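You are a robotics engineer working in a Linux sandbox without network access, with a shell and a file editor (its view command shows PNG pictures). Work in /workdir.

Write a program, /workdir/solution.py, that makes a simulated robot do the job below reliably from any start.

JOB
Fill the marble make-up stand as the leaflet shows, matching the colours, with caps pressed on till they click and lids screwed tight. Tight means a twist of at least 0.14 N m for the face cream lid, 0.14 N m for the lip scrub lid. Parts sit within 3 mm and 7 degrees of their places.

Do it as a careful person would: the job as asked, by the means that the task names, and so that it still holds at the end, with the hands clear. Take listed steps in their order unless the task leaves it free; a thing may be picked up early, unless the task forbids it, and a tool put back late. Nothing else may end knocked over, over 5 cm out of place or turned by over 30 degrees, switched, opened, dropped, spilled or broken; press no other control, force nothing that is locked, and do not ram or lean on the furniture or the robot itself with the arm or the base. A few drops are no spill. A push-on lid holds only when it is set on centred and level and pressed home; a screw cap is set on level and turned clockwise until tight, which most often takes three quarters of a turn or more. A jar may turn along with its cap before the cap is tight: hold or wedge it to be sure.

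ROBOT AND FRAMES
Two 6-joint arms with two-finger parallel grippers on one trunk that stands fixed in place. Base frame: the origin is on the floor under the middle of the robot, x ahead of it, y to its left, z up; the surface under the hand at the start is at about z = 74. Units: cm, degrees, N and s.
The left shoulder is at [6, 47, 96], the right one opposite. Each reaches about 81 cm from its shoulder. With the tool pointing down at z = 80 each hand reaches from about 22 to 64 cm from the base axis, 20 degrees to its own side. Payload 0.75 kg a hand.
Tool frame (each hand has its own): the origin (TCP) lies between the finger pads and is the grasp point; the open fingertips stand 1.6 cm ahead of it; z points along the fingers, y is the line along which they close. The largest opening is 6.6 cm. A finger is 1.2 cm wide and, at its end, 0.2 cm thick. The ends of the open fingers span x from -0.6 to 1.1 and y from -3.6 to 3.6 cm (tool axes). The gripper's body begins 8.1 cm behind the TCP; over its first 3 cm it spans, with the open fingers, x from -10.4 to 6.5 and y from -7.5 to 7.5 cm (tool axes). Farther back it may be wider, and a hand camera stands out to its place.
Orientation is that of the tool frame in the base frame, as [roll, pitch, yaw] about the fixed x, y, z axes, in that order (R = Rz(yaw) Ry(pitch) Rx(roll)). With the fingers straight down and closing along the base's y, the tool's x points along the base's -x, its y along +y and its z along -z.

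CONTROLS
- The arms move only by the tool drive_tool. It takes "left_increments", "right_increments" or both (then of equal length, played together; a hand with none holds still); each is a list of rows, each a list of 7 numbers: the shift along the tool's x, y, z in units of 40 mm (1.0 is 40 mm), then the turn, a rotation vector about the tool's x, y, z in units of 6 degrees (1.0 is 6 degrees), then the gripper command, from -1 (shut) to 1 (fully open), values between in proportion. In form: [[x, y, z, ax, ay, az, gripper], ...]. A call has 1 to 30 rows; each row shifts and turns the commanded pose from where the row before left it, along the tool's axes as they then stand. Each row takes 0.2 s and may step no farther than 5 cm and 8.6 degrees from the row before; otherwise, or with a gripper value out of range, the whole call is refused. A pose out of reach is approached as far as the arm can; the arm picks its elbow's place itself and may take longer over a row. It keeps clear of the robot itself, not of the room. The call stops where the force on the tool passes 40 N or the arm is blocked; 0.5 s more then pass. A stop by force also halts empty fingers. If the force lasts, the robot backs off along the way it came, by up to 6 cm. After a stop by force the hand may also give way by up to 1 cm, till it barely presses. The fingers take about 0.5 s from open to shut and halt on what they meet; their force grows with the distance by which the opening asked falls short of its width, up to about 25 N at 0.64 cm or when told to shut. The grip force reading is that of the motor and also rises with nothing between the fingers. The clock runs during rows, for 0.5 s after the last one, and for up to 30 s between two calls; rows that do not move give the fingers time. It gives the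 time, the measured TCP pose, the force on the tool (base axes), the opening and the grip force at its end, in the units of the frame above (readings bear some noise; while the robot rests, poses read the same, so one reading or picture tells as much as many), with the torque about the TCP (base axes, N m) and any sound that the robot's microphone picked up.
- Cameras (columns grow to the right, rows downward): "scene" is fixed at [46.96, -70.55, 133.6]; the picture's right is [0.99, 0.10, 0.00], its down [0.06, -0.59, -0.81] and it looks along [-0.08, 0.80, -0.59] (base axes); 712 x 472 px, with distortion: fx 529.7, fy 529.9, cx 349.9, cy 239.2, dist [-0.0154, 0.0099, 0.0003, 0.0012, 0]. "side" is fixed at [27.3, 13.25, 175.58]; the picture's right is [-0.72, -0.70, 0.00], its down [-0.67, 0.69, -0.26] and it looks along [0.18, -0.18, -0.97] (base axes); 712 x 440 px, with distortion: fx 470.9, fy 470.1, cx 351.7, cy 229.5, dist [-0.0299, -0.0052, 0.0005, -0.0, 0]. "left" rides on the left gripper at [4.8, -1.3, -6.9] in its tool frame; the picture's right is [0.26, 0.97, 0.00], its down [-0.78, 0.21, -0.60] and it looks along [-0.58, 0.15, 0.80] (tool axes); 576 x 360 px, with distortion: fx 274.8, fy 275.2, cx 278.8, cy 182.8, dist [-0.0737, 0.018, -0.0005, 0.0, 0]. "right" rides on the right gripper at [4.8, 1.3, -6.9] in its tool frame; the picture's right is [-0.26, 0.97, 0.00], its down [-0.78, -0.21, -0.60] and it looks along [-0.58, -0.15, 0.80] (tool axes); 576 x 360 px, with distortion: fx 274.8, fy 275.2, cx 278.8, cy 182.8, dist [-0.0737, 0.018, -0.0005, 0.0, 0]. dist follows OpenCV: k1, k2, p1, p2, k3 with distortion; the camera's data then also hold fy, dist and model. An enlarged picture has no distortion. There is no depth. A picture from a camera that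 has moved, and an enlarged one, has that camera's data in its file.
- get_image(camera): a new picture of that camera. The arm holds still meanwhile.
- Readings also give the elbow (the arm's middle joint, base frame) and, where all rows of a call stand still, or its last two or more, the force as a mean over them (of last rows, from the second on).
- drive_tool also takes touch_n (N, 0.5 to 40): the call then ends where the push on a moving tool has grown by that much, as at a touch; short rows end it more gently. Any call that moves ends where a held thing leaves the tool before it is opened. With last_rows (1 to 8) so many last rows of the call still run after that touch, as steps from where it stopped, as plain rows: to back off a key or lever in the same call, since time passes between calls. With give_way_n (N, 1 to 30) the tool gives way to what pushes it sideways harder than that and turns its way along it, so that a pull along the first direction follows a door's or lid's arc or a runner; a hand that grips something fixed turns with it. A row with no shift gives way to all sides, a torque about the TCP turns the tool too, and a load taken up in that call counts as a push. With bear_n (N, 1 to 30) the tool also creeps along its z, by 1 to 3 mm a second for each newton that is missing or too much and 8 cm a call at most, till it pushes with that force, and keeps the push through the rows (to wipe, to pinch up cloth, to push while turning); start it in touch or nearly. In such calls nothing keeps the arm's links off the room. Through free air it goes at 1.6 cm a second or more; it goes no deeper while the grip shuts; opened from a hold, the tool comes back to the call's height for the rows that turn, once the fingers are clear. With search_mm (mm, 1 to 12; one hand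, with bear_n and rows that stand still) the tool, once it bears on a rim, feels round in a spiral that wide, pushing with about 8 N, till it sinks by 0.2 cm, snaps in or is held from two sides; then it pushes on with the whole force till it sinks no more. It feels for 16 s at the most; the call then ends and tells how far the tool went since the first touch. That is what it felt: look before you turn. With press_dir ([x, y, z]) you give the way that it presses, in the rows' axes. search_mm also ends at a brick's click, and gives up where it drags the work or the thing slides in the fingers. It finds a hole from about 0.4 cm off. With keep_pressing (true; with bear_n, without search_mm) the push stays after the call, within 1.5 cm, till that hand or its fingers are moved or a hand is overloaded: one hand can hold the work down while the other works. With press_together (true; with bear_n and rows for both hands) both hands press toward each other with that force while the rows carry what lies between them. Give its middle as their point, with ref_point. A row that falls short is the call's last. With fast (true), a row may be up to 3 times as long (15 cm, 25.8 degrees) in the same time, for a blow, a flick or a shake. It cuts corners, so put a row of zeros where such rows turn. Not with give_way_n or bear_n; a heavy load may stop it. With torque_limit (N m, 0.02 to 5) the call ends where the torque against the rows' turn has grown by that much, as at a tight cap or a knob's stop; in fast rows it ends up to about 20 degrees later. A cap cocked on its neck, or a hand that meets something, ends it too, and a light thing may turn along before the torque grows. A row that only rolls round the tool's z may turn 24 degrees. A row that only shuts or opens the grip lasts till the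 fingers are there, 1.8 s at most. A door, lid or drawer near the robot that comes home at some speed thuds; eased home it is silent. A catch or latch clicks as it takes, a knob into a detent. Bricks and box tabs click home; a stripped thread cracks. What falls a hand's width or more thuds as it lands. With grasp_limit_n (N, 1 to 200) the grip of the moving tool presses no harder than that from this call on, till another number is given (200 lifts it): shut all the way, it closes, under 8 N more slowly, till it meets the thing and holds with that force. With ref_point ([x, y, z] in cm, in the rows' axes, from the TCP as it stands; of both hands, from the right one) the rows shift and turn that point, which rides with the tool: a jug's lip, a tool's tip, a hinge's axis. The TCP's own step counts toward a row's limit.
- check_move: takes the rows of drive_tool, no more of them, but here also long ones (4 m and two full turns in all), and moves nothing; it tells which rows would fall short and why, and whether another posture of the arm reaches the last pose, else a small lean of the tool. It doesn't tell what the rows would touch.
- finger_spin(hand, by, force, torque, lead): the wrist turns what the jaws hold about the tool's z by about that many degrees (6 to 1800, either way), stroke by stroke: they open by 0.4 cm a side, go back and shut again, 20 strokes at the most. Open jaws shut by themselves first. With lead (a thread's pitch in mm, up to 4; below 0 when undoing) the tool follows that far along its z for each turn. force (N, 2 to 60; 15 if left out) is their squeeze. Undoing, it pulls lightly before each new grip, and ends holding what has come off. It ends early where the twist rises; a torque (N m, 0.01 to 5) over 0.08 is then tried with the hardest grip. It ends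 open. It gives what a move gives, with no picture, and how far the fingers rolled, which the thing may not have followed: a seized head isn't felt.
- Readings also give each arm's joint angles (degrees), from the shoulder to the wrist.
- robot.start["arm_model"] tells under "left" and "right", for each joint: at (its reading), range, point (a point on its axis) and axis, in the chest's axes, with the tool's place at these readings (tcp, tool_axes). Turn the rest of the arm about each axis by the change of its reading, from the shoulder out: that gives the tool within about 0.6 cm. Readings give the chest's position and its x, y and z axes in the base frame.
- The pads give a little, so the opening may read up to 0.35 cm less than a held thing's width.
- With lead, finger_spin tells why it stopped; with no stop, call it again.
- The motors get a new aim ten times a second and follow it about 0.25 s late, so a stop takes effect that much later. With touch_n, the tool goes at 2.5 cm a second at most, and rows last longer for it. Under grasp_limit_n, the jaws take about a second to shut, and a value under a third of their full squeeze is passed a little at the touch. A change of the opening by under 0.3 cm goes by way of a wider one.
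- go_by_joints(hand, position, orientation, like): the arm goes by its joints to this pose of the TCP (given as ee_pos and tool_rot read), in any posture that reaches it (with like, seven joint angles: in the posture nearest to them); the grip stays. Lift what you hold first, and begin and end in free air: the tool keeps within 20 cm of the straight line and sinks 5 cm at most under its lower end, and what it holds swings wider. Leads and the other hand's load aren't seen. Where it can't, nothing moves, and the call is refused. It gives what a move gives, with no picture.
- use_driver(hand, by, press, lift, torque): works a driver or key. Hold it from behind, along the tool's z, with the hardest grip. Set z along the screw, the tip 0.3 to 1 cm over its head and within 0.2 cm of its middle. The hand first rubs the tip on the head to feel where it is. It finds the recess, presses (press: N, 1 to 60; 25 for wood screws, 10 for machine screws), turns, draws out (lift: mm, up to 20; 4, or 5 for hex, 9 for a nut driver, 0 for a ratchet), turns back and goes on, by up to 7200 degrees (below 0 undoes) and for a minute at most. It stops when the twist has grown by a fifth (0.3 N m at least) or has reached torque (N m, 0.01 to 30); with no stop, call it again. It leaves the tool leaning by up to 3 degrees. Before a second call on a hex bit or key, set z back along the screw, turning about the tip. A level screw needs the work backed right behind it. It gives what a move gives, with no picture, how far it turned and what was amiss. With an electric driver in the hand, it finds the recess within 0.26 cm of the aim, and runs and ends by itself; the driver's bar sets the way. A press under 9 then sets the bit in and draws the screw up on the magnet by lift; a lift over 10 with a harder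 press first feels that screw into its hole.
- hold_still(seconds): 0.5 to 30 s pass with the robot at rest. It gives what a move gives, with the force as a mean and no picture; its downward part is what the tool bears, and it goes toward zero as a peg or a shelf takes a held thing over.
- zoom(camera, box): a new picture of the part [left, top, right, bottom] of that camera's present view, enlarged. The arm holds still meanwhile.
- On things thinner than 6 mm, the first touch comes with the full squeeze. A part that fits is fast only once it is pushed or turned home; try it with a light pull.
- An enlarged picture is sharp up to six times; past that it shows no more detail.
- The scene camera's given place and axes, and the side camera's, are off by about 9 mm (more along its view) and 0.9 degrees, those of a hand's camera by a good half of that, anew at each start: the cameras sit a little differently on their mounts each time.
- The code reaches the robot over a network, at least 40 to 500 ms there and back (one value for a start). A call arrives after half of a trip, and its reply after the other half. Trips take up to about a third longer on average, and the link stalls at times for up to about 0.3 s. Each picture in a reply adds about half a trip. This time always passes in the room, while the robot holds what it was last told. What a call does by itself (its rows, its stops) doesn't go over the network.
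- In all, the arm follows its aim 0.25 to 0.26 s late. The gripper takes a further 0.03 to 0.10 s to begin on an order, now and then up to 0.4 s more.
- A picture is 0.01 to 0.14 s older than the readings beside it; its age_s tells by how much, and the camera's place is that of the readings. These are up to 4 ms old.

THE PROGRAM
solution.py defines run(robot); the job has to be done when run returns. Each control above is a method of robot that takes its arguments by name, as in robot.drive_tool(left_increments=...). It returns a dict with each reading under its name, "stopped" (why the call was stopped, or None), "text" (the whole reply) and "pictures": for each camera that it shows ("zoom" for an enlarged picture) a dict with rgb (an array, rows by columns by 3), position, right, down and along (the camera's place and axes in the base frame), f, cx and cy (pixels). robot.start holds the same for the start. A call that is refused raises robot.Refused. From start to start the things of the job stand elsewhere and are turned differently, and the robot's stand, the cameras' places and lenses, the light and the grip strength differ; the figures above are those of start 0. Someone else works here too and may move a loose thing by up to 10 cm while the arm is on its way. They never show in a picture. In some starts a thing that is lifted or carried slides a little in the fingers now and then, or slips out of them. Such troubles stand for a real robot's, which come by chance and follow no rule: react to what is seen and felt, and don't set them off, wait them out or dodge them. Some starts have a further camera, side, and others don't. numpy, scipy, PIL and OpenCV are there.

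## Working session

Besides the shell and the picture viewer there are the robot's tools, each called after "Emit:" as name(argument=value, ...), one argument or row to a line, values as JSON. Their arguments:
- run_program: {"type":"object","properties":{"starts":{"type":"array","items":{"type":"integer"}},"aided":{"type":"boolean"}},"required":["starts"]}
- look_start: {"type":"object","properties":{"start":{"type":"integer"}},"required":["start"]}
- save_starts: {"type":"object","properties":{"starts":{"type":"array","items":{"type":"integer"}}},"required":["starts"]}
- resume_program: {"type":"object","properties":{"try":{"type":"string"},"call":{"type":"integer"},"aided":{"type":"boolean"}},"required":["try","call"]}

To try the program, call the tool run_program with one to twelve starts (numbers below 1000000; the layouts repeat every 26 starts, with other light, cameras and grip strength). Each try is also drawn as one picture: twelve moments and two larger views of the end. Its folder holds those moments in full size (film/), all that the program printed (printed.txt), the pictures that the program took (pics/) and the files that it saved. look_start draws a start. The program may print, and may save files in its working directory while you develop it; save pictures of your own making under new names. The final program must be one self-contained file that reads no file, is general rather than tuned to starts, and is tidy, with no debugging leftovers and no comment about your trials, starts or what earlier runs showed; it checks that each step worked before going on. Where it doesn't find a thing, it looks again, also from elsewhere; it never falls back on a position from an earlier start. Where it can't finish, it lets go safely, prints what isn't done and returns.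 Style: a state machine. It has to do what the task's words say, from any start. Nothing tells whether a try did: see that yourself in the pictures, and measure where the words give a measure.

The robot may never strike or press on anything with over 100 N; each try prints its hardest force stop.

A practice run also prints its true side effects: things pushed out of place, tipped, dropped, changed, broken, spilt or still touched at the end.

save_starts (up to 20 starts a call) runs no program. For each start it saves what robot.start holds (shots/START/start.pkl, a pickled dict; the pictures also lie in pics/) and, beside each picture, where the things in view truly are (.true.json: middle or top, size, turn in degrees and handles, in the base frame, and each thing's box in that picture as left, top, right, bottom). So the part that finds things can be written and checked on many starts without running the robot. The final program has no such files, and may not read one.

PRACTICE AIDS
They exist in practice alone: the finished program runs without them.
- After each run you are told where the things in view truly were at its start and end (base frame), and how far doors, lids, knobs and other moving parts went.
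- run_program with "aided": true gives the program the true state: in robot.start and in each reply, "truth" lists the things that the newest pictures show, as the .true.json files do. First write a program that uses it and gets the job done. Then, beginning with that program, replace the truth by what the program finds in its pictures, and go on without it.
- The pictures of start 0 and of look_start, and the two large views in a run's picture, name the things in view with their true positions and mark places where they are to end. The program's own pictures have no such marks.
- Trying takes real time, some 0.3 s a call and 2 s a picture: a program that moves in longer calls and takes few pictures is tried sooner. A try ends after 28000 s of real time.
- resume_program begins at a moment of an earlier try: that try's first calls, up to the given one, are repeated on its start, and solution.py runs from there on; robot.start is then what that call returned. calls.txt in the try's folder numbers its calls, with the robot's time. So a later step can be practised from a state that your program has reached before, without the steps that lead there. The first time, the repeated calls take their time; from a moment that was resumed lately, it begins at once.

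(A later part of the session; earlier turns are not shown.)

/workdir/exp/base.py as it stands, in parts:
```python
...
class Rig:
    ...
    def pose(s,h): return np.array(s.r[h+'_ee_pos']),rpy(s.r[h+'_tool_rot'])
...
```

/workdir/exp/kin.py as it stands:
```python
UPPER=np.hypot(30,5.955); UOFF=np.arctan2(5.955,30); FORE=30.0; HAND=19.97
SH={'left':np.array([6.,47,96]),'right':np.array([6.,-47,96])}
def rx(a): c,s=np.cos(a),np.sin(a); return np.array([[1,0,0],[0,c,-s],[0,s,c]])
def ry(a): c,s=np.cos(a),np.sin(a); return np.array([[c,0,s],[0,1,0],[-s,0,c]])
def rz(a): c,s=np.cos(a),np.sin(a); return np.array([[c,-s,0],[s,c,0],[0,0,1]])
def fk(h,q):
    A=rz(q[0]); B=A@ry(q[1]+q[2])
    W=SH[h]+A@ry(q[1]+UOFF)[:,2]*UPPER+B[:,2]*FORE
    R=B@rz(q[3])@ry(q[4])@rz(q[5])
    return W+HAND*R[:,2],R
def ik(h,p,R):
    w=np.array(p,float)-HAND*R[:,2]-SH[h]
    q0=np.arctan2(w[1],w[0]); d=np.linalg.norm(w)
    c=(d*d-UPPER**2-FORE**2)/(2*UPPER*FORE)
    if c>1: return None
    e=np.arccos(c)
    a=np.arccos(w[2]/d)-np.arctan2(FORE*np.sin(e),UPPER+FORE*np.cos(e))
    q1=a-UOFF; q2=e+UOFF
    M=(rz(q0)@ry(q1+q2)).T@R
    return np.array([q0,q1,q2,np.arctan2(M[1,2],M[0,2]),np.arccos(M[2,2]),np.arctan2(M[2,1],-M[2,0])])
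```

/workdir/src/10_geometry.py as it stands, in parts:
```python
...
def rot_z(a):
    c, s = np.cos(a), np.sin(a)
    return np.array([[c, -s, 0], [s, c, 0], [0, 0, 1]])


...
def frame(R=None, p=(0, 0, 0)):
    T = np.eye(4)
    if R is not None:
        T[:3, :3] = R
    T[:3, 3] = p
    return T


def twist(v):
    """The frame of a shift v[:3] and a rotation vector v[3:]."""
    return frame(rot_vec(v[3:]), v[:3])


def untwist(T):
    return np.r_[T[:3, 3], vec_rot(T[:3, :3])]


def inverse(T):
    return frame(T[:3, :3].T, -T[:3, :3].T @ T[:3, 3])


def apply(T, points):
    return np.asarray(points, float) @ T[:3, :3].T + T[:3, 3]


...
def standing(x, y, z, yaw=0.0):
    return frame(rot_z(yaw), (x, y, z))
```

View /workdir/pics/a.png

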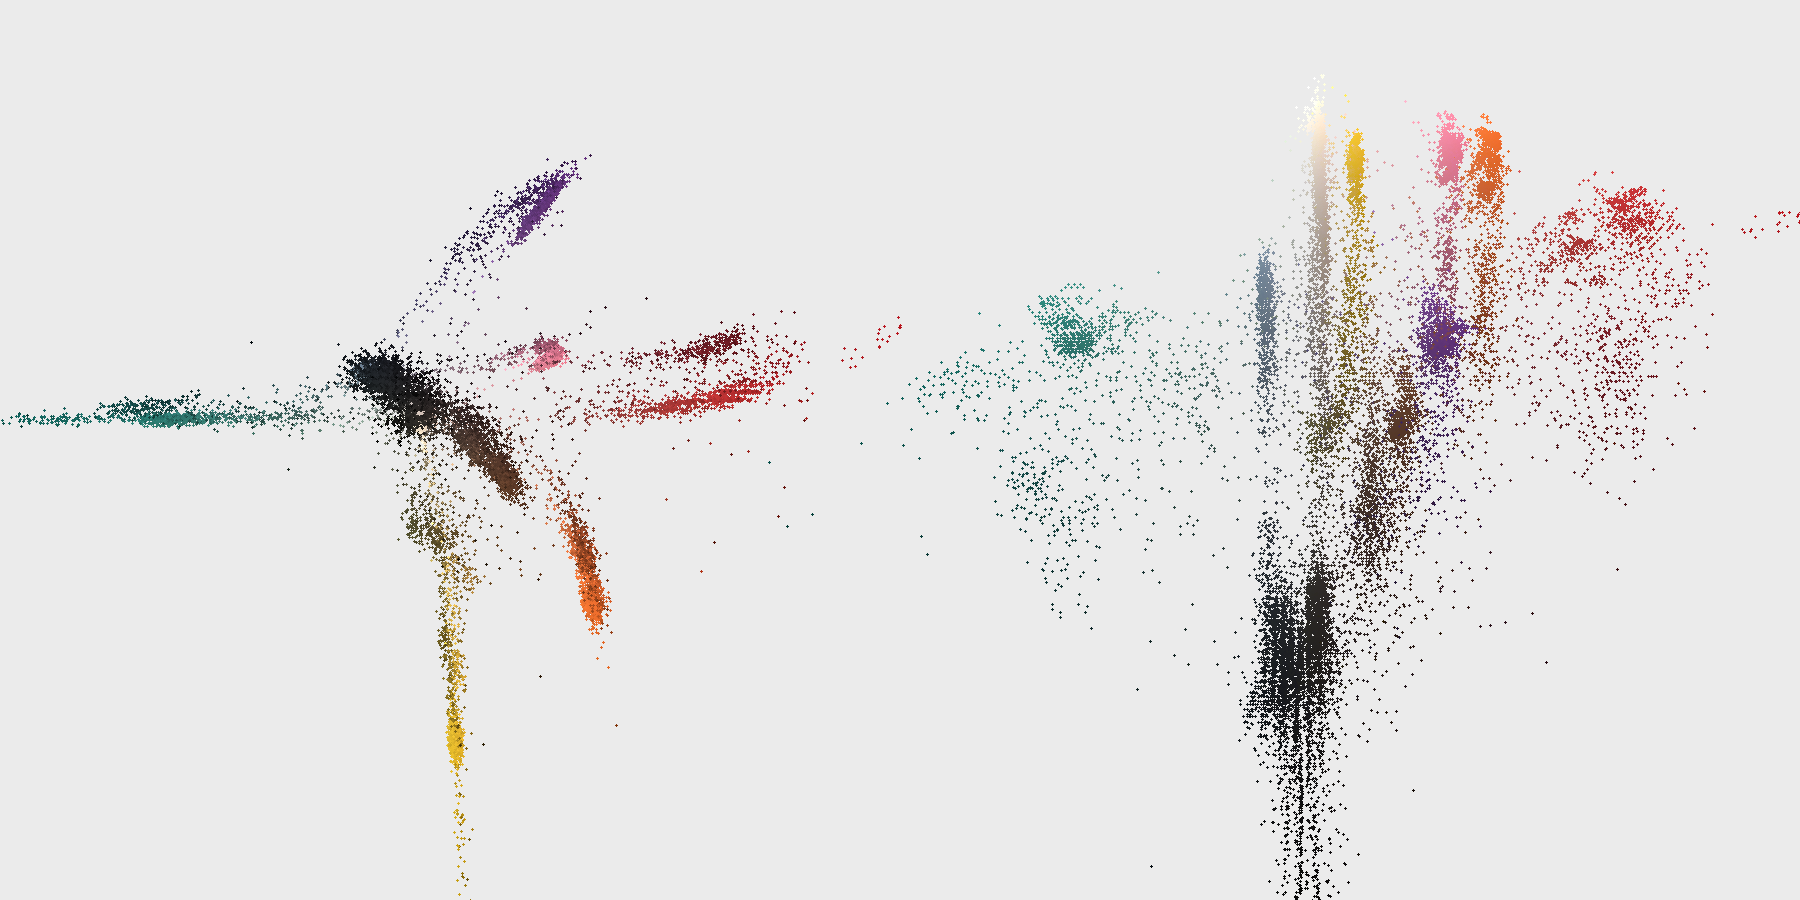

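```bash
cd /workdir; cat > src/20_shapes.py <<'E'


# -------------------------------------------------------------------- shapes
# A shape is a list of convex pieces, each a cloud of points in the frame of
# the thing: origin in the middle of its foot, z up. Lengths are in cm.

Piece = namedtuple("Piece", "colour points flat edges")

TABLE_Z = 74.0
STAND_HALF = (13.5, 7.5)
STAND_HEIGHT = 3.0
STICK_COLOURS = ("red", "orange", "pink", "purple", "brown")
POT_COLOURS = ("teal", "yellow")


def lathe(colour, profile, edges=True, flat=False, sides=48):
    a = np.linspace(0, 2 * np.pi, sides, endpoint=False)
    rings = [np.c_[r * np.cos(a), r * np.sin(a), np.full(sides, z)] for r, z in profile]
    return Piece(colour, np.vstack(rings), flat, edges)


def rounded_box(colour, half, height, radius):
    points = []
    for k in range(4):
        corner = rot_z(k * np.pi / 2)
        for a in np.linspace(0, np.pi / 2, 5):
            for b in np.linspace(0, np.pi / 2, 4):
                x, y = half - radius + radius * np.cos(b) * np.array([np.cos(a), np.sin(a)])
                rise = radius * (1 - np.sin(b))
                points += [corner @ [x, y, rise], corner @ [x, y, height - rise]]
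    return Piece(colour, np.array(points), False, True)


def label(colour, u, v, width, depth):
    corners = [(u + i * width / 2, v + j * depth / 2, STAND_HEIGHT) for i in (-1, 1) for j in (-1, 1)]
    return Piece(colour, np.array(corners), True, True)


def shape_of(kind, colour):
    if kind == "lipstick":
        return [lathe(colour, [(0.9, 0), (0.97, 0.03), (1, 0.1), (1, 2.9), (0.97, 2.97), (0.9, 3)]),
                lathe("yellow", [(0.72, 3), (0.72, 5.1)], edges=False),
                lathe(colour, [(0.58, 5.1), (0.55, 5.7), (0.35, 6.2), (0.1, 6.3)], edges=False)]
    if kind == "cap":
        return [lathe(colour, [(1, 0), (1, 3.7), (0.9, 3.8)])]
    if kind == "pot":
        return [rounded_box(colour, 2.1, 2.8, 0.2),
                lathe(colour, [(1.6, 2.8), (1.6, 3.55), (1.45, 3.7)]),
                lathe("grey", [(1.35, 3.7)], flat=True)]
    if kind == "lid":
        return [lathe(colour, [(1.92, 0), (1.92, 1.4), (1.8, 1.5)])]
    return [lathe("black", [(1.0, 0), (1.07, 0.03), (1.1, 0.1), (1.1, 3.8)]),
            lathe("yellow", [(1.15, 3.8), (1.15, 4.9)], edges=False),
            lathe("brown", [(1.05, 4.9), (1.6, 7.0), (1.6, 7.5), (1.2, 7.9), (0.2, 8.1)])]


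LABELS = [label(c, 5.0 * (i - 2), 1.6, 2.6, 1.3) for i, c in enumerate(STICK_COLOURS)]
LABELS += [label(c, u, -6.4, 4.0, 1.0) for c, u in zip(POT_COLOURS, (-7.5, 7.5))]
E
cat > src/30_vision.py <<'E'


# -------------------------------------------------------------------- vision

# Each colour is a streak in the plane (log r/g, log b/g) of a picture balanced
# on the table: its two ends, its width and its range of brightness.
COLOURS = {
    "table": ((-0.10, 0.07), (-0.19, 0.15), 0.06, 42, 200),
    "grey": ((0.00, 0.00), (0.14, -0.11), 0.055, 52, 400),
    "black": ((-0.15, 0.12), (0.08, -0.05), 0.07, 1, 40),
    "teal": ((-0.50, 0.00), (-1.80, -0.07), 0.10, 22, 220),
    "purple": ((0.15, 0.42), (0.70, 0.92), 0.11, 22, 170),
    "pink": ((0.36, 0.12), (0.62, 0.18), 0.08, 62, 400),
    "red": ((0.90, 0.06), (2.00, 0.22), 0.13, 35, 250),
    "orange": ((0.63, -0.45), (0.80, -1.10), 0.09, 58, 400),
    "brown": ((0.23, -0.09), (0.46, -0.36), 0.07, 22, 100),
    "yellow": ((0.10, -0.42), (0.24, -1.90), 0.10, 35, 400),
}
TABLE_RGB = np.array([80.0, 92.0, 104.0])


def table_gain(rgb, former):
    """The gain that gives the blue table its usual colour."""
    gain = former
    for _ in range(2):
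        x = rgb[::3, ::3].reshape(-1, 3) * gain
        r, g, b = x.T
        blue = (b > 1.13 * r) & (g > 1.04 * r) & (b > 1.04 * g) & (b > 55) & (g < 1.5 * r)
        if blue.mean() < 0.06:
            break
        gain = gain * TABLE_RGB / np.median(x[blue], axis=0)
    return gain


def colour_maps(rgb):
    logs = np.log(rgb + 8)
    a, b = logs[..., 0] - logs[..., 1], logs[..., 2] - logs[..., 1]
    value = logs.max(axis=2)
    odds = {}
    for name, ((a0, b0), (a1, b1), width, low, high) in COLOURS.items():
        da, db = a1 - a0, b1 - b0
        t = np.clip(((a - a0) * da + (b - b0) * db) / (da * da + db * db), 0, 1)
        far = ((a - a0 - t * da) ** 2 + (b - b0 - t * db) ** 2) / width ** 2
        far += ((value - np.clip(value, math.log(low + 8), math.log(high + 8))) / 0.1) ** 2
        odds[name] = (1 + far / 6) ** -4
    total = sum(odds.values())
    return {name: x / total for name, x in odds.items()}


def sample(image, uv):
    uv = np.asarray(uv, np.float32)
    grid = uv.reshape(-1, uv.shape[-2], 2)
    out = cv2.remap(image, grid, None, cv2.INTER_LINEAR, borderMode=cv2.BORDER_REPLICATE)
    return out.reshape(uv.shape[:-1] + image.shape[2:])


def camera_frame(picture):
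    u, _, v = np.linalg.svd(np.c_[picture["right"], picture["down"], picture["along"]])
    return frame(u @ v, picture["position"])


Contour = namedtuple("Contour", "points found normals offered")


class View:
    """A picture without distortion. Poses given to it are in camera axes."""

    def __init__(self, picture, gain):
        rgb = np.asarray(picture["rgb"], np.float32)
        self.gain = table_gain(rgb, gain)
        self.rgb = rgb * self.gain.astype(np.float32)
        self.f = picture["f"]
        self.centre = np.array([picture["cx"], picture["cy"]])
        self.size = np.array(rgb.shape[1::-1])
        self.maps = colour_maps(cv2.GaussianBlur(self.rgb, (0, 0), 0.6))
        self.clear = np.ones(rgb.shape[:2], np.float32)
        self.pose = None

    def project(self, points):
        return points[..., :2] / np.maximum(points[..., 2:], 0.3) * self.f + self.centre

    def rays(self, uv):
        uv = np.atleast_2d(uv)
        return np.c_[(uv - self.centre) / self.f, np.ones(len(uv))]

    def inside(self, uv, margin=0):
        return np.all((uv >= margin) & (uv <= self.size - 1 - margin), axis=-1)

    def outline(self, points):
        uv = self.project(points)
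        return uv, cv2.convexHull(uv.astype(np.float32), returnPoints=False)[:, 0]

    def cover(self, shape, T, grow=0):
        """The pixels that a shape takes up."""
        mask = np.zeros(self.clear.shape, np.uint8)
        for piece in shape:
            points = apply(T, piece.points)
            points = points[points[:, 2] > 0.5]
            if len(points) > 2:
                uv, hull = self.outline(points)
                cv2.fillConvexPoly(mask, np.round(uv[hull] * 8).astype(np.int32), 1, shift=3)
        if grow:
            mask = cv2.dilate(mask, np.ones((2 * grow + 1,) * 2, np.uint8))
        return mask

    def rim(self, shape, T, spacing):
        """For each piece: points of its outline, their pixels and outward normals."""
        outlines = [self.outline(apply(T, piece.points)) for piece in shape]
        for k, (piece, (uv, hull)) in enumerate(zip(shape, outlines)):
            if not piece.edges or apply(T, piece.points)[:, 2].min() < 1:
                continue
            after = np.roll(hull, -1)
            sides = uv[after] - uv[hull]
            lengths = norm(sides, axis=1) + 1e-9
            ends = np.cumsum(lengths)
            at = np.linspace(0, ends[-1], int(np.clip(ends[-1] / spacing, 8, 160)), endpoint=False)
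            i = np.searchsorted(ends, at, side="right")
            t = 1 - (ends[i] - at) / lengths[i]
            points = piece.points[hull[i]] * (1 - t[:, None]) + piece.points[after[i]] * t[:, None]
            pixels = self.project(apply(T, points))
            normals = np.c_[sides[i, 1], -sides[i, 0]] / lengths[i, None]
            normals *= np.sign(np.sum(normals * (pixels - uv[hull].mean(axis=0)), axis=1))[:, None]
            keep = self.inside(pixels, 4)
            if len(hull) <= 4:
                keep &= np.minimum(t, 1 - t) * lengths[i] > 1.5
            for j, (other, (uv2, hull2)) in enumerate(zip(shape, outlines)):
                if j != k and not piece.flat and not other.flat:
                    keep &= depth_in(uv2[hull2], pixels + 2 * normals) < -0.5
            if keep.any():
                yield piece, points[keep], pixels[keep], normals[keep]

    def contour(self, shape, T, reach, clear=None, spacing=3.0):
        """Finds the outline of a shape within reach pixels of where T puts it."""
        clear = self.clear if clear is None else clear
        steps = np.arange(-reach - 3, reach + 4)
        kernel = np.zeros((len(steps), 2 * reach + 1), np.float32)
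        for k in range(2 * reach + 1):
            kernel[k:k + 3, k], kernel[k + 4:k + 7, k] = 1 / 3, -1 / 3
        fine = np.linspace(-2.5, 2.5, 11)
        out, offered = [(np.zeros((0, 3)), np.zeros((0, 2)), np.zeros((0, 2)))], 0
        for piece, points, pixels, normals in self.rim(shape, T, spacing):
            def line(start, s):
                return start[:, None] + s[None, :, None] * normals[:, None]
            drop = sample(self.maps[piece.colour], line(pixels, steps)) @ kernel
            best = np.argmax(drop * (1 - 0.3 * (steps[3:-3] / (reach + 1)) ** 2), axis=1)
            good = drop[np.arange(len(best)), best] > 0.4
            found = pixels + (best - reach)[:, None] * normals
            for _ in range(2):
                colours = sample(self.rgb, line(found, fine))
                jump = colours[:, 0] - colours[:, -1]
                contrast = np.sum(jump ** 2, axis=1) + 1e-6
                share = np.einsum("nsc,nc->ns", colours - colours[:, -1:], jump) / contrast[:, None]
                found = found + ((np.clip(share, 0, 1).sum(axis=1) - 0.5) * 0.5 - 2.5)[:, None] * normals
            free = sample(clear, line(pixels, fine)).min(axis=1) > 0.5
            good &= free & (contrast > 150) & self.inside(found, 3)
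            good &= sample(clear, line(found, fine)).min(axis=1) > 0.5
            offered += free.sum()
            out.append((points[good], found[good], normals[good]))
        return Contour(*(np.vstack(x) for x in zip(*out)), offered)

    def misfit(self, contour, T):
        return np.sum((self.project(apply(T, contour.points)) - contour.found) * contour.normals, axis=1)


def depth_in(polygon, uv):
    """How far the points lie inside a convex polygon; negative outside."""
    sides = np.roll(polygon, -1, axis=0) - polygon
    lengths = norm(sides, axis=1)
    polygon, sides = polygon[lengths > 1e-6], sides[lengths > 1e-6] / lengths[lengths > 1e-6, None]
    if len(polygon) < 3:
        return np.full(len(uv), -np.inf)
    inward = np.c_[-sides[:, 1], sides[:, 0]]
    inward *= np.sign(np.sum(inward * (polygon.mean(axis=0) - polygon), axis=1))[:, None]
    return (uv @ inward.T - np.sum(polygon * inward, axis=1)).min(axis=1)


Fit = namedtuple("Fit", "x cov count share")
EDGE_NOISE = 0.5


def fit_contours(items, sigma, reaches, x=None):
    """Fits parameters, zero within sigma beforehand, to the outlines of shapes.

    An item is (view, shape, pose in the camera as a function of x, clear mask).
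    The fit tells how many outline points agree, and their share of those in view."""
    sigma = np.asarray(sigma, float)
    x = np.zeros(len(sigma)) if x is None else np.array(x, float)
    for reach in reaches:
        contours = [view.contour(shape, pose(x), reach, clear) for view, shape, pose, clear in items]

        def misfit(y):
            return np.concatenate([it[0].misfit(c, it[2](y)) for it, c in zip(items, contours)])
        scale = max(0.4, reach / 4)
        for _ in range(3):
            r = misfit(x)
            J = np.array([(misfit(x + 1e-4 * e) - r) / 1e-4 for e in np.eye(len(x))]).T
            weight = 1 / (1 + (r / scale) ** 2) / max(EDGE_NOISE, scale) ** 2
            info = J.T @ (J * weight[:, None]) + np.diag(sigma ** -2)
            x = x - np.linalg.solve(info, J.T @ (weight * r) + x / sigma ** 2)
    count = int(np.sum(np.abs(misfit(x)) < 1.0))
    return Fit(x, np.linalg.inv(info), count, count / max(1, sum(c.offered for c in contours)))
E
cat > src/00_head.py <<'E'
import math
from collections import namedtuple

import cv2
import numpy as np
from numpy import radians
from numpy.linalg import norm
from scipy.optimize import least_squares
from scipy.spatial.transform import Rotation
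E
cat > dev.py <<'E'
import glob,pickle,time,json,sys
for _f in sorted(glob.glob('/workdir/src/*.py')): exec(compile(open(_f).read(),_f,'exec'))
np.set_printoptions(precision=2,suppress=True,linewidth=170)
def pics(run,tag=None,cam=None):
    return [e for e in pickle.load(open(f'/workdir/runs/{run}/log.pkl','rb'))['log'] if e['kind']=='pic' and (tag is None or e['tag']==tag) and (cam is None or e['cam']==cam)]
def sheet(ims,out='a.png',cols=2,scale=1):
    ims=[cv2.resize(np.clip(i,0,255).astype(np.uint8),None,fx=scale,fy=scale,interpolation=cv2.INTER_AREA if scale<1 else cv2.INTER_CUBIC) for i in ims]
    h=max(i.shape[0] for i in ims);w=max(i.shape[1] for i in ims)
    W=np.zeros((h*((len(ims)+cols-1)//cols),w*cols,3),np.uint8)
    for k,i in enumerate(ims): W[k//cols*h:k//cols*h+i.shape[0],k%cols*w:k%cols*w+i.shape[1]]=i
    cv2.imwrite('/workdir/pics/'+out,W[...,::-1])
def rpy(a): return Rotation.from_euler('xyz',a,degrees=True).as_matrix()
def true_pose(e,name):
    t=[t for t in e['truth'] if t['name']==name or (name=='stand' and 'stand' in t['name'])][0]
    return standing(t['centre'][0],t['centre'][1],t['foot_top_z'][0],radians(t['yaw']))
def draw(v,shape,T,im=None,col=(0,255,0)):
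    im=np.clip(v.rgb*1.3,0,255).astype(np.uint8).copy() if im is None else im
    for p in shape:
        P=apply(T,p.points)
        if P[:,2].min()<.5: continue
        uv,h=v.outline(P); cv2.polylines(im,[np.round(uv[h]*16).astype(np.int32)],True,col,1,cv2.LINE_AA,4)
    return im
E
cat > an7.py <<'E'
from dev import *
out=pickle.load(open('fits.pkl','rb'));res={}
for (run,h),F in out.items():
    L=[];t=time.time()
    for f in F:
        e=f['e'];v=View(e['pic'],np.ones(3));T0=f['T']@frame(None,[0,0,-3])
        v.clear=1-cv2.dilate((v.maps['black']>.7).astype(np.uint8),np.ones((3,3))).astype(np.float32)
        r=fit_contours([(v,LABELS,lambda x:twist(x)@T0,None)],[2,2,2,.1,.1,.1],(5,3,2,2))
        T=twist(r.x)@T0;c=v.contour(LABELS,T,2);m=v.misfit(c,T)
        L.append(dict(e=e,T=T,fit=r,med=np.median(m),mad=np.median(np.abs(m))))
    print(run,h,np.array([l['fit'].count for l in L]),np.median([l['fit'].share for l in L]).round(2),np.median([l['med'] for l in L]).round(3),np.median([l['mad'] for l in L]).round(3),(time.time()-t)/len(L))
    res[run,h]=L
pickle.dump({k:[dict(l,fit=tuple(l['fit'])) for l in L] for k,L in res.items()},open('fits2.pkl','wb'))
E
python3 an7.py
cat > an8.py <<'E'
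from dev import *
exec(open('exp/kin.py').read())
res=pickle.load(open('fits2.pkl','rb'))
def feats(h,q):
    p,R=fk(h,q);A=rz(q[0]);B=A@ry(q[1]+q[2]);W=p-HAND*R[:,2]
    E=SH[h]+A@ry(q[1]+UOFF)[:,2]*UPPER; G=W+9*R[:,2]
    def tq(ax,o,ms): return sum(m*np.cross(c-o,[0,0,-1])@ax for m,c in ms)
    return np.array([0,tq(A[:,1],SH[h],[(.8,(SH[h]+2*E)/3),(.8,(E+W)/2),(.8,G)])/80,tq(A[:,1],E,[(.8,(E+W)/2),(.8,G)])/40,tq(B[:,2],W,[(1,G)])/9,tq((B@rz(q[3]))[:,1],W,[(1,G)])/9,0])
for (run,h),L in res.items():
    L=[l for l in L if l['fit'][2]>50];dat=[]
    for l in L:
        e=l['e'];r=e['r'];Tt=frame(rpy(r[h+'_tool_rot']),r[h+'_ee_pos']);M=inverse(Tt)@camera_frame(e['pic']);q=ik(h,Tt[:3,3],Tt[:3,:3])
        dat.append((q,M,true_pose(e,'stand'),l['T'],np.linalg.cholesky(np.linalg.inv(l['fit'][1]+np.diag([.01]*3+[.0003]*3)**2)).T,feats(h,q)))
    M0=dat[0][1]
    def resid(x,raw=False):
        o=[]
        for q,M,S,T,W,ft in dat:
            p,R=fk(h,q+x[:6]+x[6:12]*ft);C=frame(R,p+x[12:15])@M0@twist(x[15:21]);Tp=inverse(C)@S
            d=untwist(T@inverse(Tp))
            o.append(np.r_[(apply(T,[0,1.6,3])-apply(Tp,[0,1.6,3]))*10,np.degrees(d[3:])] if raw else W@d)
        return np.array(o) if raw else np.r_[np.concatenate(o),x/sig]
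    sig=np.r_[[.03]*6,[.03]*6,.15,.15,.1,[.4]*3,[.01]*3]
    s=least_squares(resid,np.zeros(21));x=s.x;sd=np.sqrt(np.diag(np.linalg.inv(s.jac.T@s.jac)))
    print(run,h,'chi',np.sqrt(np.mean(s.fun**2)).round(2),'rms',np.sqrt((resid(x,True)**2).mean(0)))
    print('  off',np.degrees(x[:6]),'sag',np.degrees(x[7:11]),'base',x[12:15],'mount',x[15:18],np.degrees(x[18:]))
    if run.endswith('0'): print('  sd ',np.degrees(sd[:6]),'sag',np.degrees(sd[7:11]),'base',sd[12:15],'mount',sd[15:18],np.degrees(sd[18:]))
E
python3 an8.py
```

```text
005_start0 left [160 170 163 134 142 196 171 162 198 140 183 126 228 228 226 224 222 221 220 223 229 234] 1.0 0.083 0.101 0.14559652588584207
005_start0 right [143 145 143 153 124 187  86  68 149 145 145 142 145 145 144 146 145 148] 0.98 -0.02 0.08 0.13042610221438938
005_start4 left [150 194 186 138 147 137 168 197 240 137 136 212 208 208 207 206 204 206 207 205 207] 1.0 0.124 0.137 0.171008791242327
005_start4 right [148 161 132 140 112 116 148 143 126 167 156 155 155 154 154 154 154 155 155 158] 0.96 0.128 0.144 0.12068641185760498
005_start8 left [160 167  11 195 186 140 149 142 134 179 185 231  36 241 239 240 240 241 241 244 240 239 237] 1.0 -0.014 0.082 0.13907942564591116
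005_start8 right [ 93 112 126 176 119 175 132 110 129 162  58 140 158 130 132 134 136 136 136 136 134 134 135] 0.96 0.109 0.13 0.15580080903094748
005_start0 left chi 294.09 rms [33.87 42.22 45.98 39.06  6.4   6.44]
  off [-21.22 -14.51  40.73  -1.74 -34.32 -26.23] sag [  6.86 -48.93  -0.75  34.91] base [ 7.8  75.85 21.38] mount [-18.72 -41.37  53.01] [26.92 31.36 23.94]
  sd  [0.03 0.14 0.12 0.01 0.02 0.48] sag [0.05 0.08 0.1  0.02] base [0.05 0.05 0.07] mount [0.06 0.13 0.1 ] [0.17 0.18 0.43]
005_start0 right chi 100.27 rms [18.28 18.62 32.78 30.85  7.38 12.88]
  off [ -2.86  41.1    7.94   8.24  -2.33 -20.91] sag [-16.73 -59.31  64.44  27.46] base [-10.92 -23.96  -2.91] mount [10.28 -7.15 14.69] [-14.04 -15.09 -16.39]
  sd  [0.05 0.13 0.26 0.03 0.07 0.53] sag [0.06 0.28 0.1  0.06] base [0.06 0.06 0.08] mount [0.03 0.08 0.08] [0.11 0.36 0.38]
005_start4 left chi 1.24 rms [0.1  0.18 0.15 0.19 0.13 0.09]
  off [-0.42  0.78 -0.71 -0.12  2.3   0.43] sag [-0.41  0.35 -0.4  -0.33] base [1.07 0.27 0.  ] mount [0.67 0.15 0.95] [ 0.32  0.04 -0.06]
005_start4 right chi 1.33 rms [0.24 0.24 0.54 0.27 0.23 0.16]
  off [-0.55 -0.02 -0.59  0.57  0.76 -1.45] sag [ 0.    0.41 -0.01  0.01] base [-0.11  0.2  -0.1 ] mount [ 0.43 -0.5  -0.16] [-0.23  0.37 -0.02]
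005_start8 left chi 167.54 rms [23.78 26.3  28.65 33.17  6.79  4.42]
  off [ -36.25  253.03 -457.15   16.47   72.54  -14.38] sag [-105.32  308.55 -247.03  -15.57] base [ 41.04 -23.83   1.23] mount [ 14.95  17.58 -18.79] [ 12.05 -25.33 -24.14]
005_start8 right chi 127.9 rms [17.81 10.8  13.99 33.31  8.21 14.2 ]
  off [-5.54 14.84  0.36 -8.21 11.17 -9.43] sag [-13.56 -29.84 -31.66  -2.43] base [ -5.79  10.03 -26.27] mount [-2.21  3.27 -9.18] [ 3.43 -0.87 -1.44]
```

```bash
cd /workdir; cat >> src/20_shapes.py <<'E'
STAND_TOP = label("grey", 0, 0, 2 * STAND_HALF[0], 2 * STAND_HALF[1])
E
cat > an7.py <<'E'
from dev import *
out=pickle.load(open('fits.pkl','rb'));res={}
SL=Piece('grey',np.array([(i*13.5,j*7.5,k) for i in(-1,1) for j in(-1,1) for k in (0,3)],float),True,True)
for (run,h),F in out.items():
    L=[];t=time.time();edge=[]
    def dev(f): return untwist(inverse(camera_frame(f['e']['pic']))@true_pose(f['e'],'stand')@inverse(f['T']@frame(None,[0,0,-3])))
    med=np.median([dev(f) for f in F],0)
    for f in F:
        e=f['e'];v=View(e['pic'],np.ones(3));T0=f['T']@frame(None,[0,0,-3])
        if norm(dev(f)[3:]-med[3:])>.05: continue
        v.clear=1-cv2.dilate((v.maps['black']>.7).astype(np.uint8),np.ones((3,3))).astype(np.float32)
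        r=fit_contours([(v,LABELS,lambda x:twist(x)@T0,None)],[2,2,2,.1,.1,.1],(5,3,2,2))
        if r.count<50: continue
        r=fit_contours([(v,LABELS+[SL],lambda x:twist(x)@T0,None)],[2,2,2,.1,.1,.1],(3,2,2),r.x)
        T=twist(r.x)@T0;c=v.contour(LABELS,T,2);m=v.misfit(c,T)
        c=v.contour([SL],T,3);m2=v.misfit(c,T);edge+=[(p[2]>2.9,k) for p,k in zip(c.points,m2)]
        L.append(dict(e=e,T=T,fit=r,med=np.median(m),mad=np.median(np.abs(m))))
    edge=np.array(edge)
    print(run,h,len(L),np.median([l['fit'].share for l in L]).round(2),np.median([l['med'] for l in L]).round(3),np.median([l['mad'] for l in L]).round(3),'top',np.percentile(edge[edge[:,0]>0,1],[25,50,75]),'bot',np.percentile(edge[edge[:,0]==0,1],[25,50,75]))
    res[run,h]=L
pickle.dump({k:[dict(l,fit=tuple(l['fit'])) for l in L] for k,L in res.items()},open('fits2.pkl','wb'))
E
python3 an7.py; python3 an8.py
```

```text
005_start0 left 21 0.88 0.071 0.123 top [0.02 0.11 0.24] bot [2.59 3.4  4.13]
005_start0 right 16 0.79 -0.057 0.148 top [-0.    0.15  0.27] bot [1.99 2.59 3.39]
005_start4 left 21 0.78 0.11 0.17 top [-0.02  0.09  0.21] bot [2.93 4.07 4.33]
005_start4 right 20 0.84 0.096 0.146 top [-0.06  0.07  0.18] bot [1.66 2.22 2.72]
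005_start8 left 20 0.86 -0.024 0.111 top [0.06 0.2  0.35] bot [2.84 4.06 4.66]
005_start8 right 18 0.8 0.065 0.173 top [-0.03  0.11  0.3 ] bot [0.19 1.28 2.53]
005_start0 left chi 1.12 rms [0.15 0.17 0.21 0.08 0.11 0.08]
  off [-0.69  0.29  0.33  2.7   0.35 -0.78] sag [ 0.06 -0.33 -0.01 -0.04] base [ 0.28 -0.35  0.16] mount [ 0.34 -0.11  0.12] [-0.61  0.25  0.  ]
  sd  [0.03 0.16 0.14 0.03 0.06 0.54] sag [0.08 0.14 0.12 0.07] base [0.05 0.04 0.07] mount [0.05 0.03 0.03] [0.04 0.33 0.43]
005_start0 right chi 1.14 rms [0.11 0.21 0.26 0.15 0.08 0.03]
  off [-0.43 -0.22  0.23  0.61 -1.59 -1.33] sag [ 0.27  0.24  0.14 -0.32] base [-0.34  0.12  0.17] mount [ 0.02 -0.18  0.22] [-0.4   0.29  0.03]
  sd  [0.06 0.17 0.22 0.03 0.06 0.54] sag [0.07 0.26 0.16 0.09] base [0.05 0.06 0.07] mount [0.05 0.03 0.05] [0.05 0.33 0.43]
005_start4 left chi 1.43 rms [0.15 0.2  0.24 0.12 0.1  0.06]
  off [-0.42  0.68 -0.42 -0.13  2.19  0.45] sag [-0.27  0.08 -0.38 -0.3 ] base [1.03 0.26 0.11] mount [0.72 0.16 0.97] [ 0.38  0.   -0.09]
005_start4 right chi 1.62 rms [0.27 0.24 0.28 0.15 0.14 0.09]
  off [-0.58 -0.06 -0.21  0.55  0.83 -1.45] sag [ 0.07  0.03  0.01 -0.15] base [-0.1   0.26 -0.05] mount [ 0.42 -0.41 -0.24] [-0.08  0.46  0.05]
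005_start8 left chi 1.06 rms [0.11 0.12 0.2  0.1  0.07 0.04]
  off [ 0.57 -0.23  0.14 -0.84 -0.65  3.56] sag [ 0.34 -0.35 -0.35 -0.23] base [-0.48 -0.36 -0.  ] mount [0.83 0.09 0.79] [-0.02 -0.49 -0.05]
005_start8 right chi 2.8 rms [0.44 0.27 0.85 0.3  0.28 0.2 ]
  off [ 0.36 -0.18 -0.33  0.07  0.11  1.47] sag [ 0.17 -0.45 -0.62 -0.06] base [ 0.18 -0.12 -0.06] mount [-0.18 -0.1  -0.28] [0.44 0.23 0.41]
```

```bash
cd /workdir; cat > an9.py <<'E'
from dev import *
KM={('005_start0','left'):([.34,-.11,.12],[-.61,.25,0]),('005_start0','right'):([.02,-.18,.22],[-.4,.29,.03]),('005_start4','left'):([.72,.16,.97],[.38,0,-.09]),('005_start4','right'):([.42,-.41,-.24],[-.08,.46,.05]),('005_start8','left'):([.83,.09,.79],[-.02,-.49,-.05]),('005_start8','right'):([-.18,-.1,-.28],[.44,.23,.41])}
data=[]
for (run,h),(t,r) in KM.items():
    E=pics(run,'finger',h);e=E[0];Tt=frame(rpy(e['r'][h+'_tool_rot']),e['r'][h+'_ee_pos']);M0=inverse(Tt)@camera_frame(e['pic'])
    data.append((M0@twist(np.r_[t,radians(r)]),[(View(e['pic'],np.ones(3)),e['r'][h+'_opening']) for e in E[:4]],M0))
    print(h,M0[:3].ravel().round(4))
def fingers(g,op):
    xa,xb,zt,th,xb2,xa3,yo,gap=g
    return [Piece('black',np.array([(xa,0,zt),(xb,0,zt),(xa,th,zt),(xb,th,zt),(xa3,0,-2.5),(xb2,0,-2.5),(xa3,yo,-2.5),(xb2,yo,-2.5)])*[1,s,1]+[0,s*(op/2+gap),0],False,True) for s in(1,-1)]
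g=np.array([.9,-.4,1.6,.2,-1.2,1.3,1.2,0])
ims=[]
for M,V,M0 in data[2:5]:
    for v,op in V[::3]: ims.append(draw(v,fingers(g,op),inverse(M)))
sheet(ims,cols=2)
pickle.dump(None,open('/dev/null','wb'))
E
python3 an9.py
```

```text
left [ 0.26 -0.78 -0.58  4.76  0.97  0.21  0.15 -1.28 -0.   -0.6   0.8  -6.98]
right [-0.26 -0.78 -0.58  4.8   0.97 -0.21 -0.15  1.31  0.   -0.6   0.8  -6.95]
left [ 0.26 -0.77 -0.58  4.74  0.97  0.21  0.15 -1.28  0.   -0.6   0.8  -6.97]
right [-0.26 -0.77 -0.58  4.79  0.97 -0.2  -0.15  1.26 -0.   -0.6   0.8  -6.97]
left [ 0.26 -0.78 -0.58  4.71  0.97  0.21  0.15 -1.27 -0.   -0.6   0.8  -6.98]
right [-0.26 -0.78 -0.58  4.84  0.97 -0.21 -0.15  1.27 -0.   -0.6   0.8  -6.99]
```

View /workdir/pics/a.png

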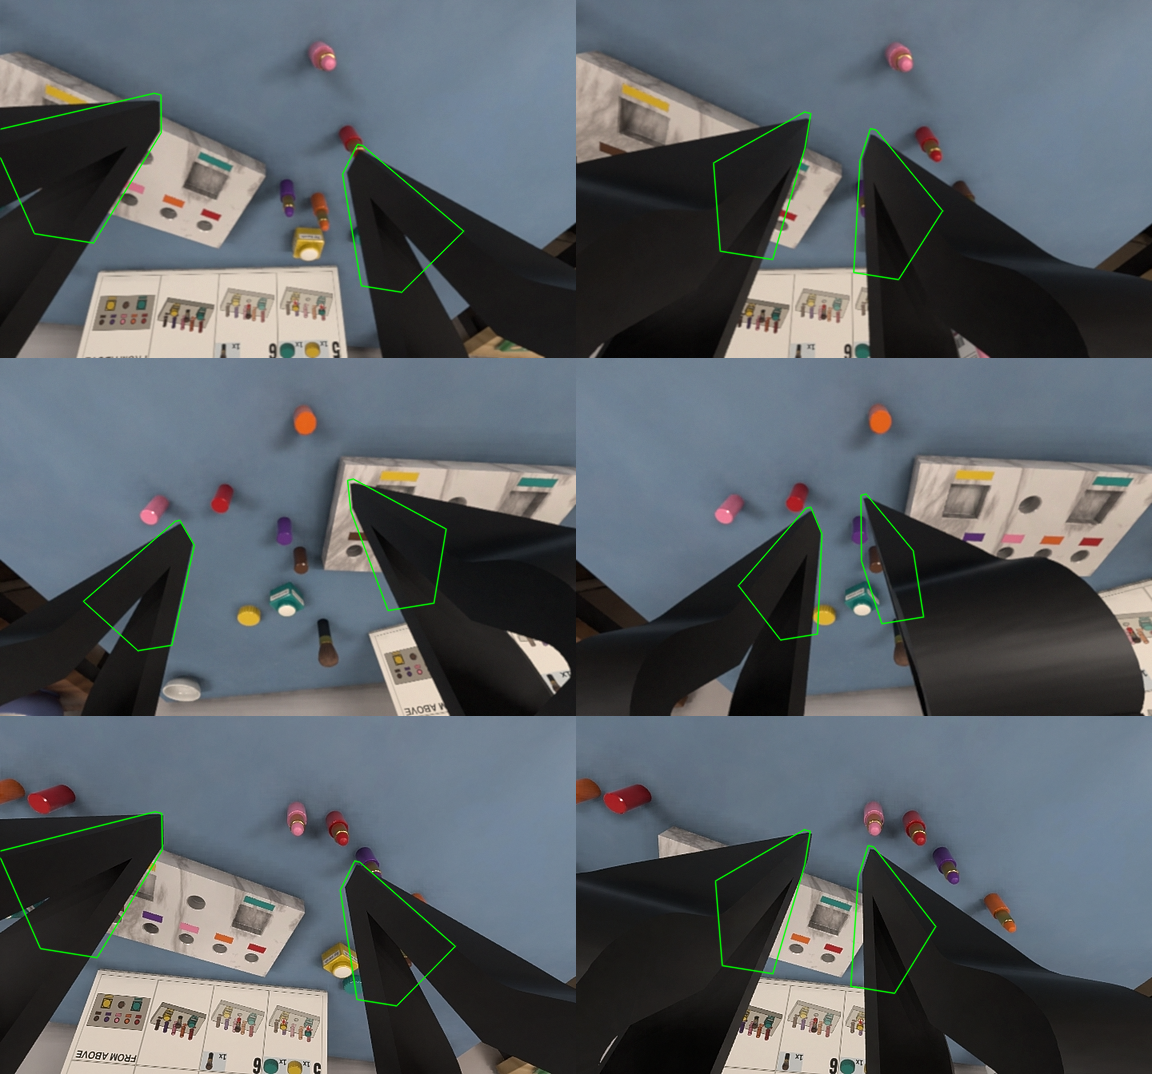

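```bash
cd /workdir; cat > an10.py <<'E'
exec(open('an9.py').read().split('def fingers')[0].replace("print(h,M0[:3].ravel().round(4))","pass"))
ZB=-3.
def fingers(g,op):
    out=[]
    for s,k in((1,g[:9]),(-1,g[9:])):
        xa,xb,zt,th,xb2,xa3,yo,gap,yi=k
        out.append(Piece('black',np.array([(xa,0,zt),(xb,0,zt),(xa,th,zt),(xb,th,zt),(xa3,yi,ZB),(xb2,yi,ZB),(xa3,yo,ZB),(xb2,yo,ZB)])*[1,s,1]+[0,s*(op/2+gap),0],False,True))
    return out
g0=np.array([.8,-.4,1.6,.2,-1.1,1.5,1.8,0,.2]*2);x=np.r_[g0,np.zeros(36)]
for reach in (12,8,5,3,2,2):
    obs=[]
    for i,(M,V,M0) in enumerate(data):
        T=inverse(M@twist(x[18+6*i:24+6*i]))
        for v,op in V:
            for j,p in enumerate(fingers(x[:18],op)):
                c=v.contour([p],T,reach);k=c.points[:,2]>ZB+.3
                W=[]
                for P in c.points[k]:
                    best=None
                    for a in range(8):
                        for b in range(a):
                            d=p.points[b]-p.points[a];t=(P-p.points[a])@d/(d@d);er=norm(p.points[a]+t*d-P)
                            if best is None or er<best[0]: best=(er,a,b,t)
                    w=np.zeros(8);w[best[1]]=1-best[3];w[best[2]]=best[3];W.append(w)
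                obs.append((i,v,op,j,np.array(W).reshape(-1,8),c.found[k],c.normals[k]))
    def res(x,raw=False):
        Ts=[inverse(d[0]@twist(x[18+6*i:24+6*i])) for i,d in enumerate(data)]
        r=np.concatenate([((v.project(apply(Ts[i],W@fingers(x[:18],op)[j].points))-m)*n).sum(1) for i,v,op,j,W,m,n in obs])
        if raw: return r
        s=max(.4,reach/4);r=np.sign(r)*np.sqrt(np.log1p((r/s)**2))
        return np.r_[r,(x[:18]-g0)/.5,(x[:9]-x[9:18])/.02,x[18:]/np.tile([.08,.08,.08,.006,.006,.006],6)]
    x=least_squares(res,x,max_nfev=15).x;r=res(x,True);print(reach,len(r),np.percentile(np.abs(r),[50,90]))
np.set_printoptions(precision=3);print(x[:18].reshape(2,9));print(x[18:].reshape(6,6)*[1,1,1,57,57,57])
for i,d in enumerate(data): print(untwist(inverse(d[2])@d[0]@twist(x[18+6*i:24+6*i]))*[1,1,1,57,57,57])
ims=[]
for i in (2,3):
    M,V,M0=data[i]
    for v,op in V[::3]: ims.append(draw(v,fingers(x[:18],op),inverse(M@twist(x[18+6*i:24+6*i]))))
sheet(ims,cols=2)
E
python3 an10.py
```

```text
12 4224 [0.21 0.53]
8 4538 [0.15 0.4 ]
5 4575 [0.15 0.41]
3 4575 [0.15 0.4 ]
2 4569 [0.14 0.39]
2 4568 [0.14 0.39]
[[ 0.874 -0.112  1.467  0.182 -1.724  1.764  2.158  0.001  0.45 ]
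 [ 0.889 -0.099  1.459  0.166 -1.709  1.77   2.149 -0.003  0.446]]
[[-0.058  0.053 -0.042  0.145 -0.036  0.051]
 [ 0.019  0.028  0.008  0.198 -0.538  0.223]
 [-0.065 -0.159 -0.01  -0.2    0.263  0.481]
 [-0.012 -0.046 -0.088  0.017 -0.353 -0.123]
 [-0.128 -0.039 -0.078 -0.14   0.425 -0.356]
 [ 0.198  0.076  0.13  -0.477 -0.437 -0.372]]
[ 0.281 -0.057  0.078 -0.461  0.213  0.051]
[ 0.039 -0.152  0.227 -0.199 -0.249  0.254]
[0.655 0.001 0.959 0.178 0.262 0.392]
[ 0.407 -0.456 -0.328 -0.063  0.104 -0.073]
[ 0.702  0.051  0.71  -0.158 -0.062 -0.406]
[ 0.018 -0.023 -0.15  -0.038 -0.209  0.035]
```

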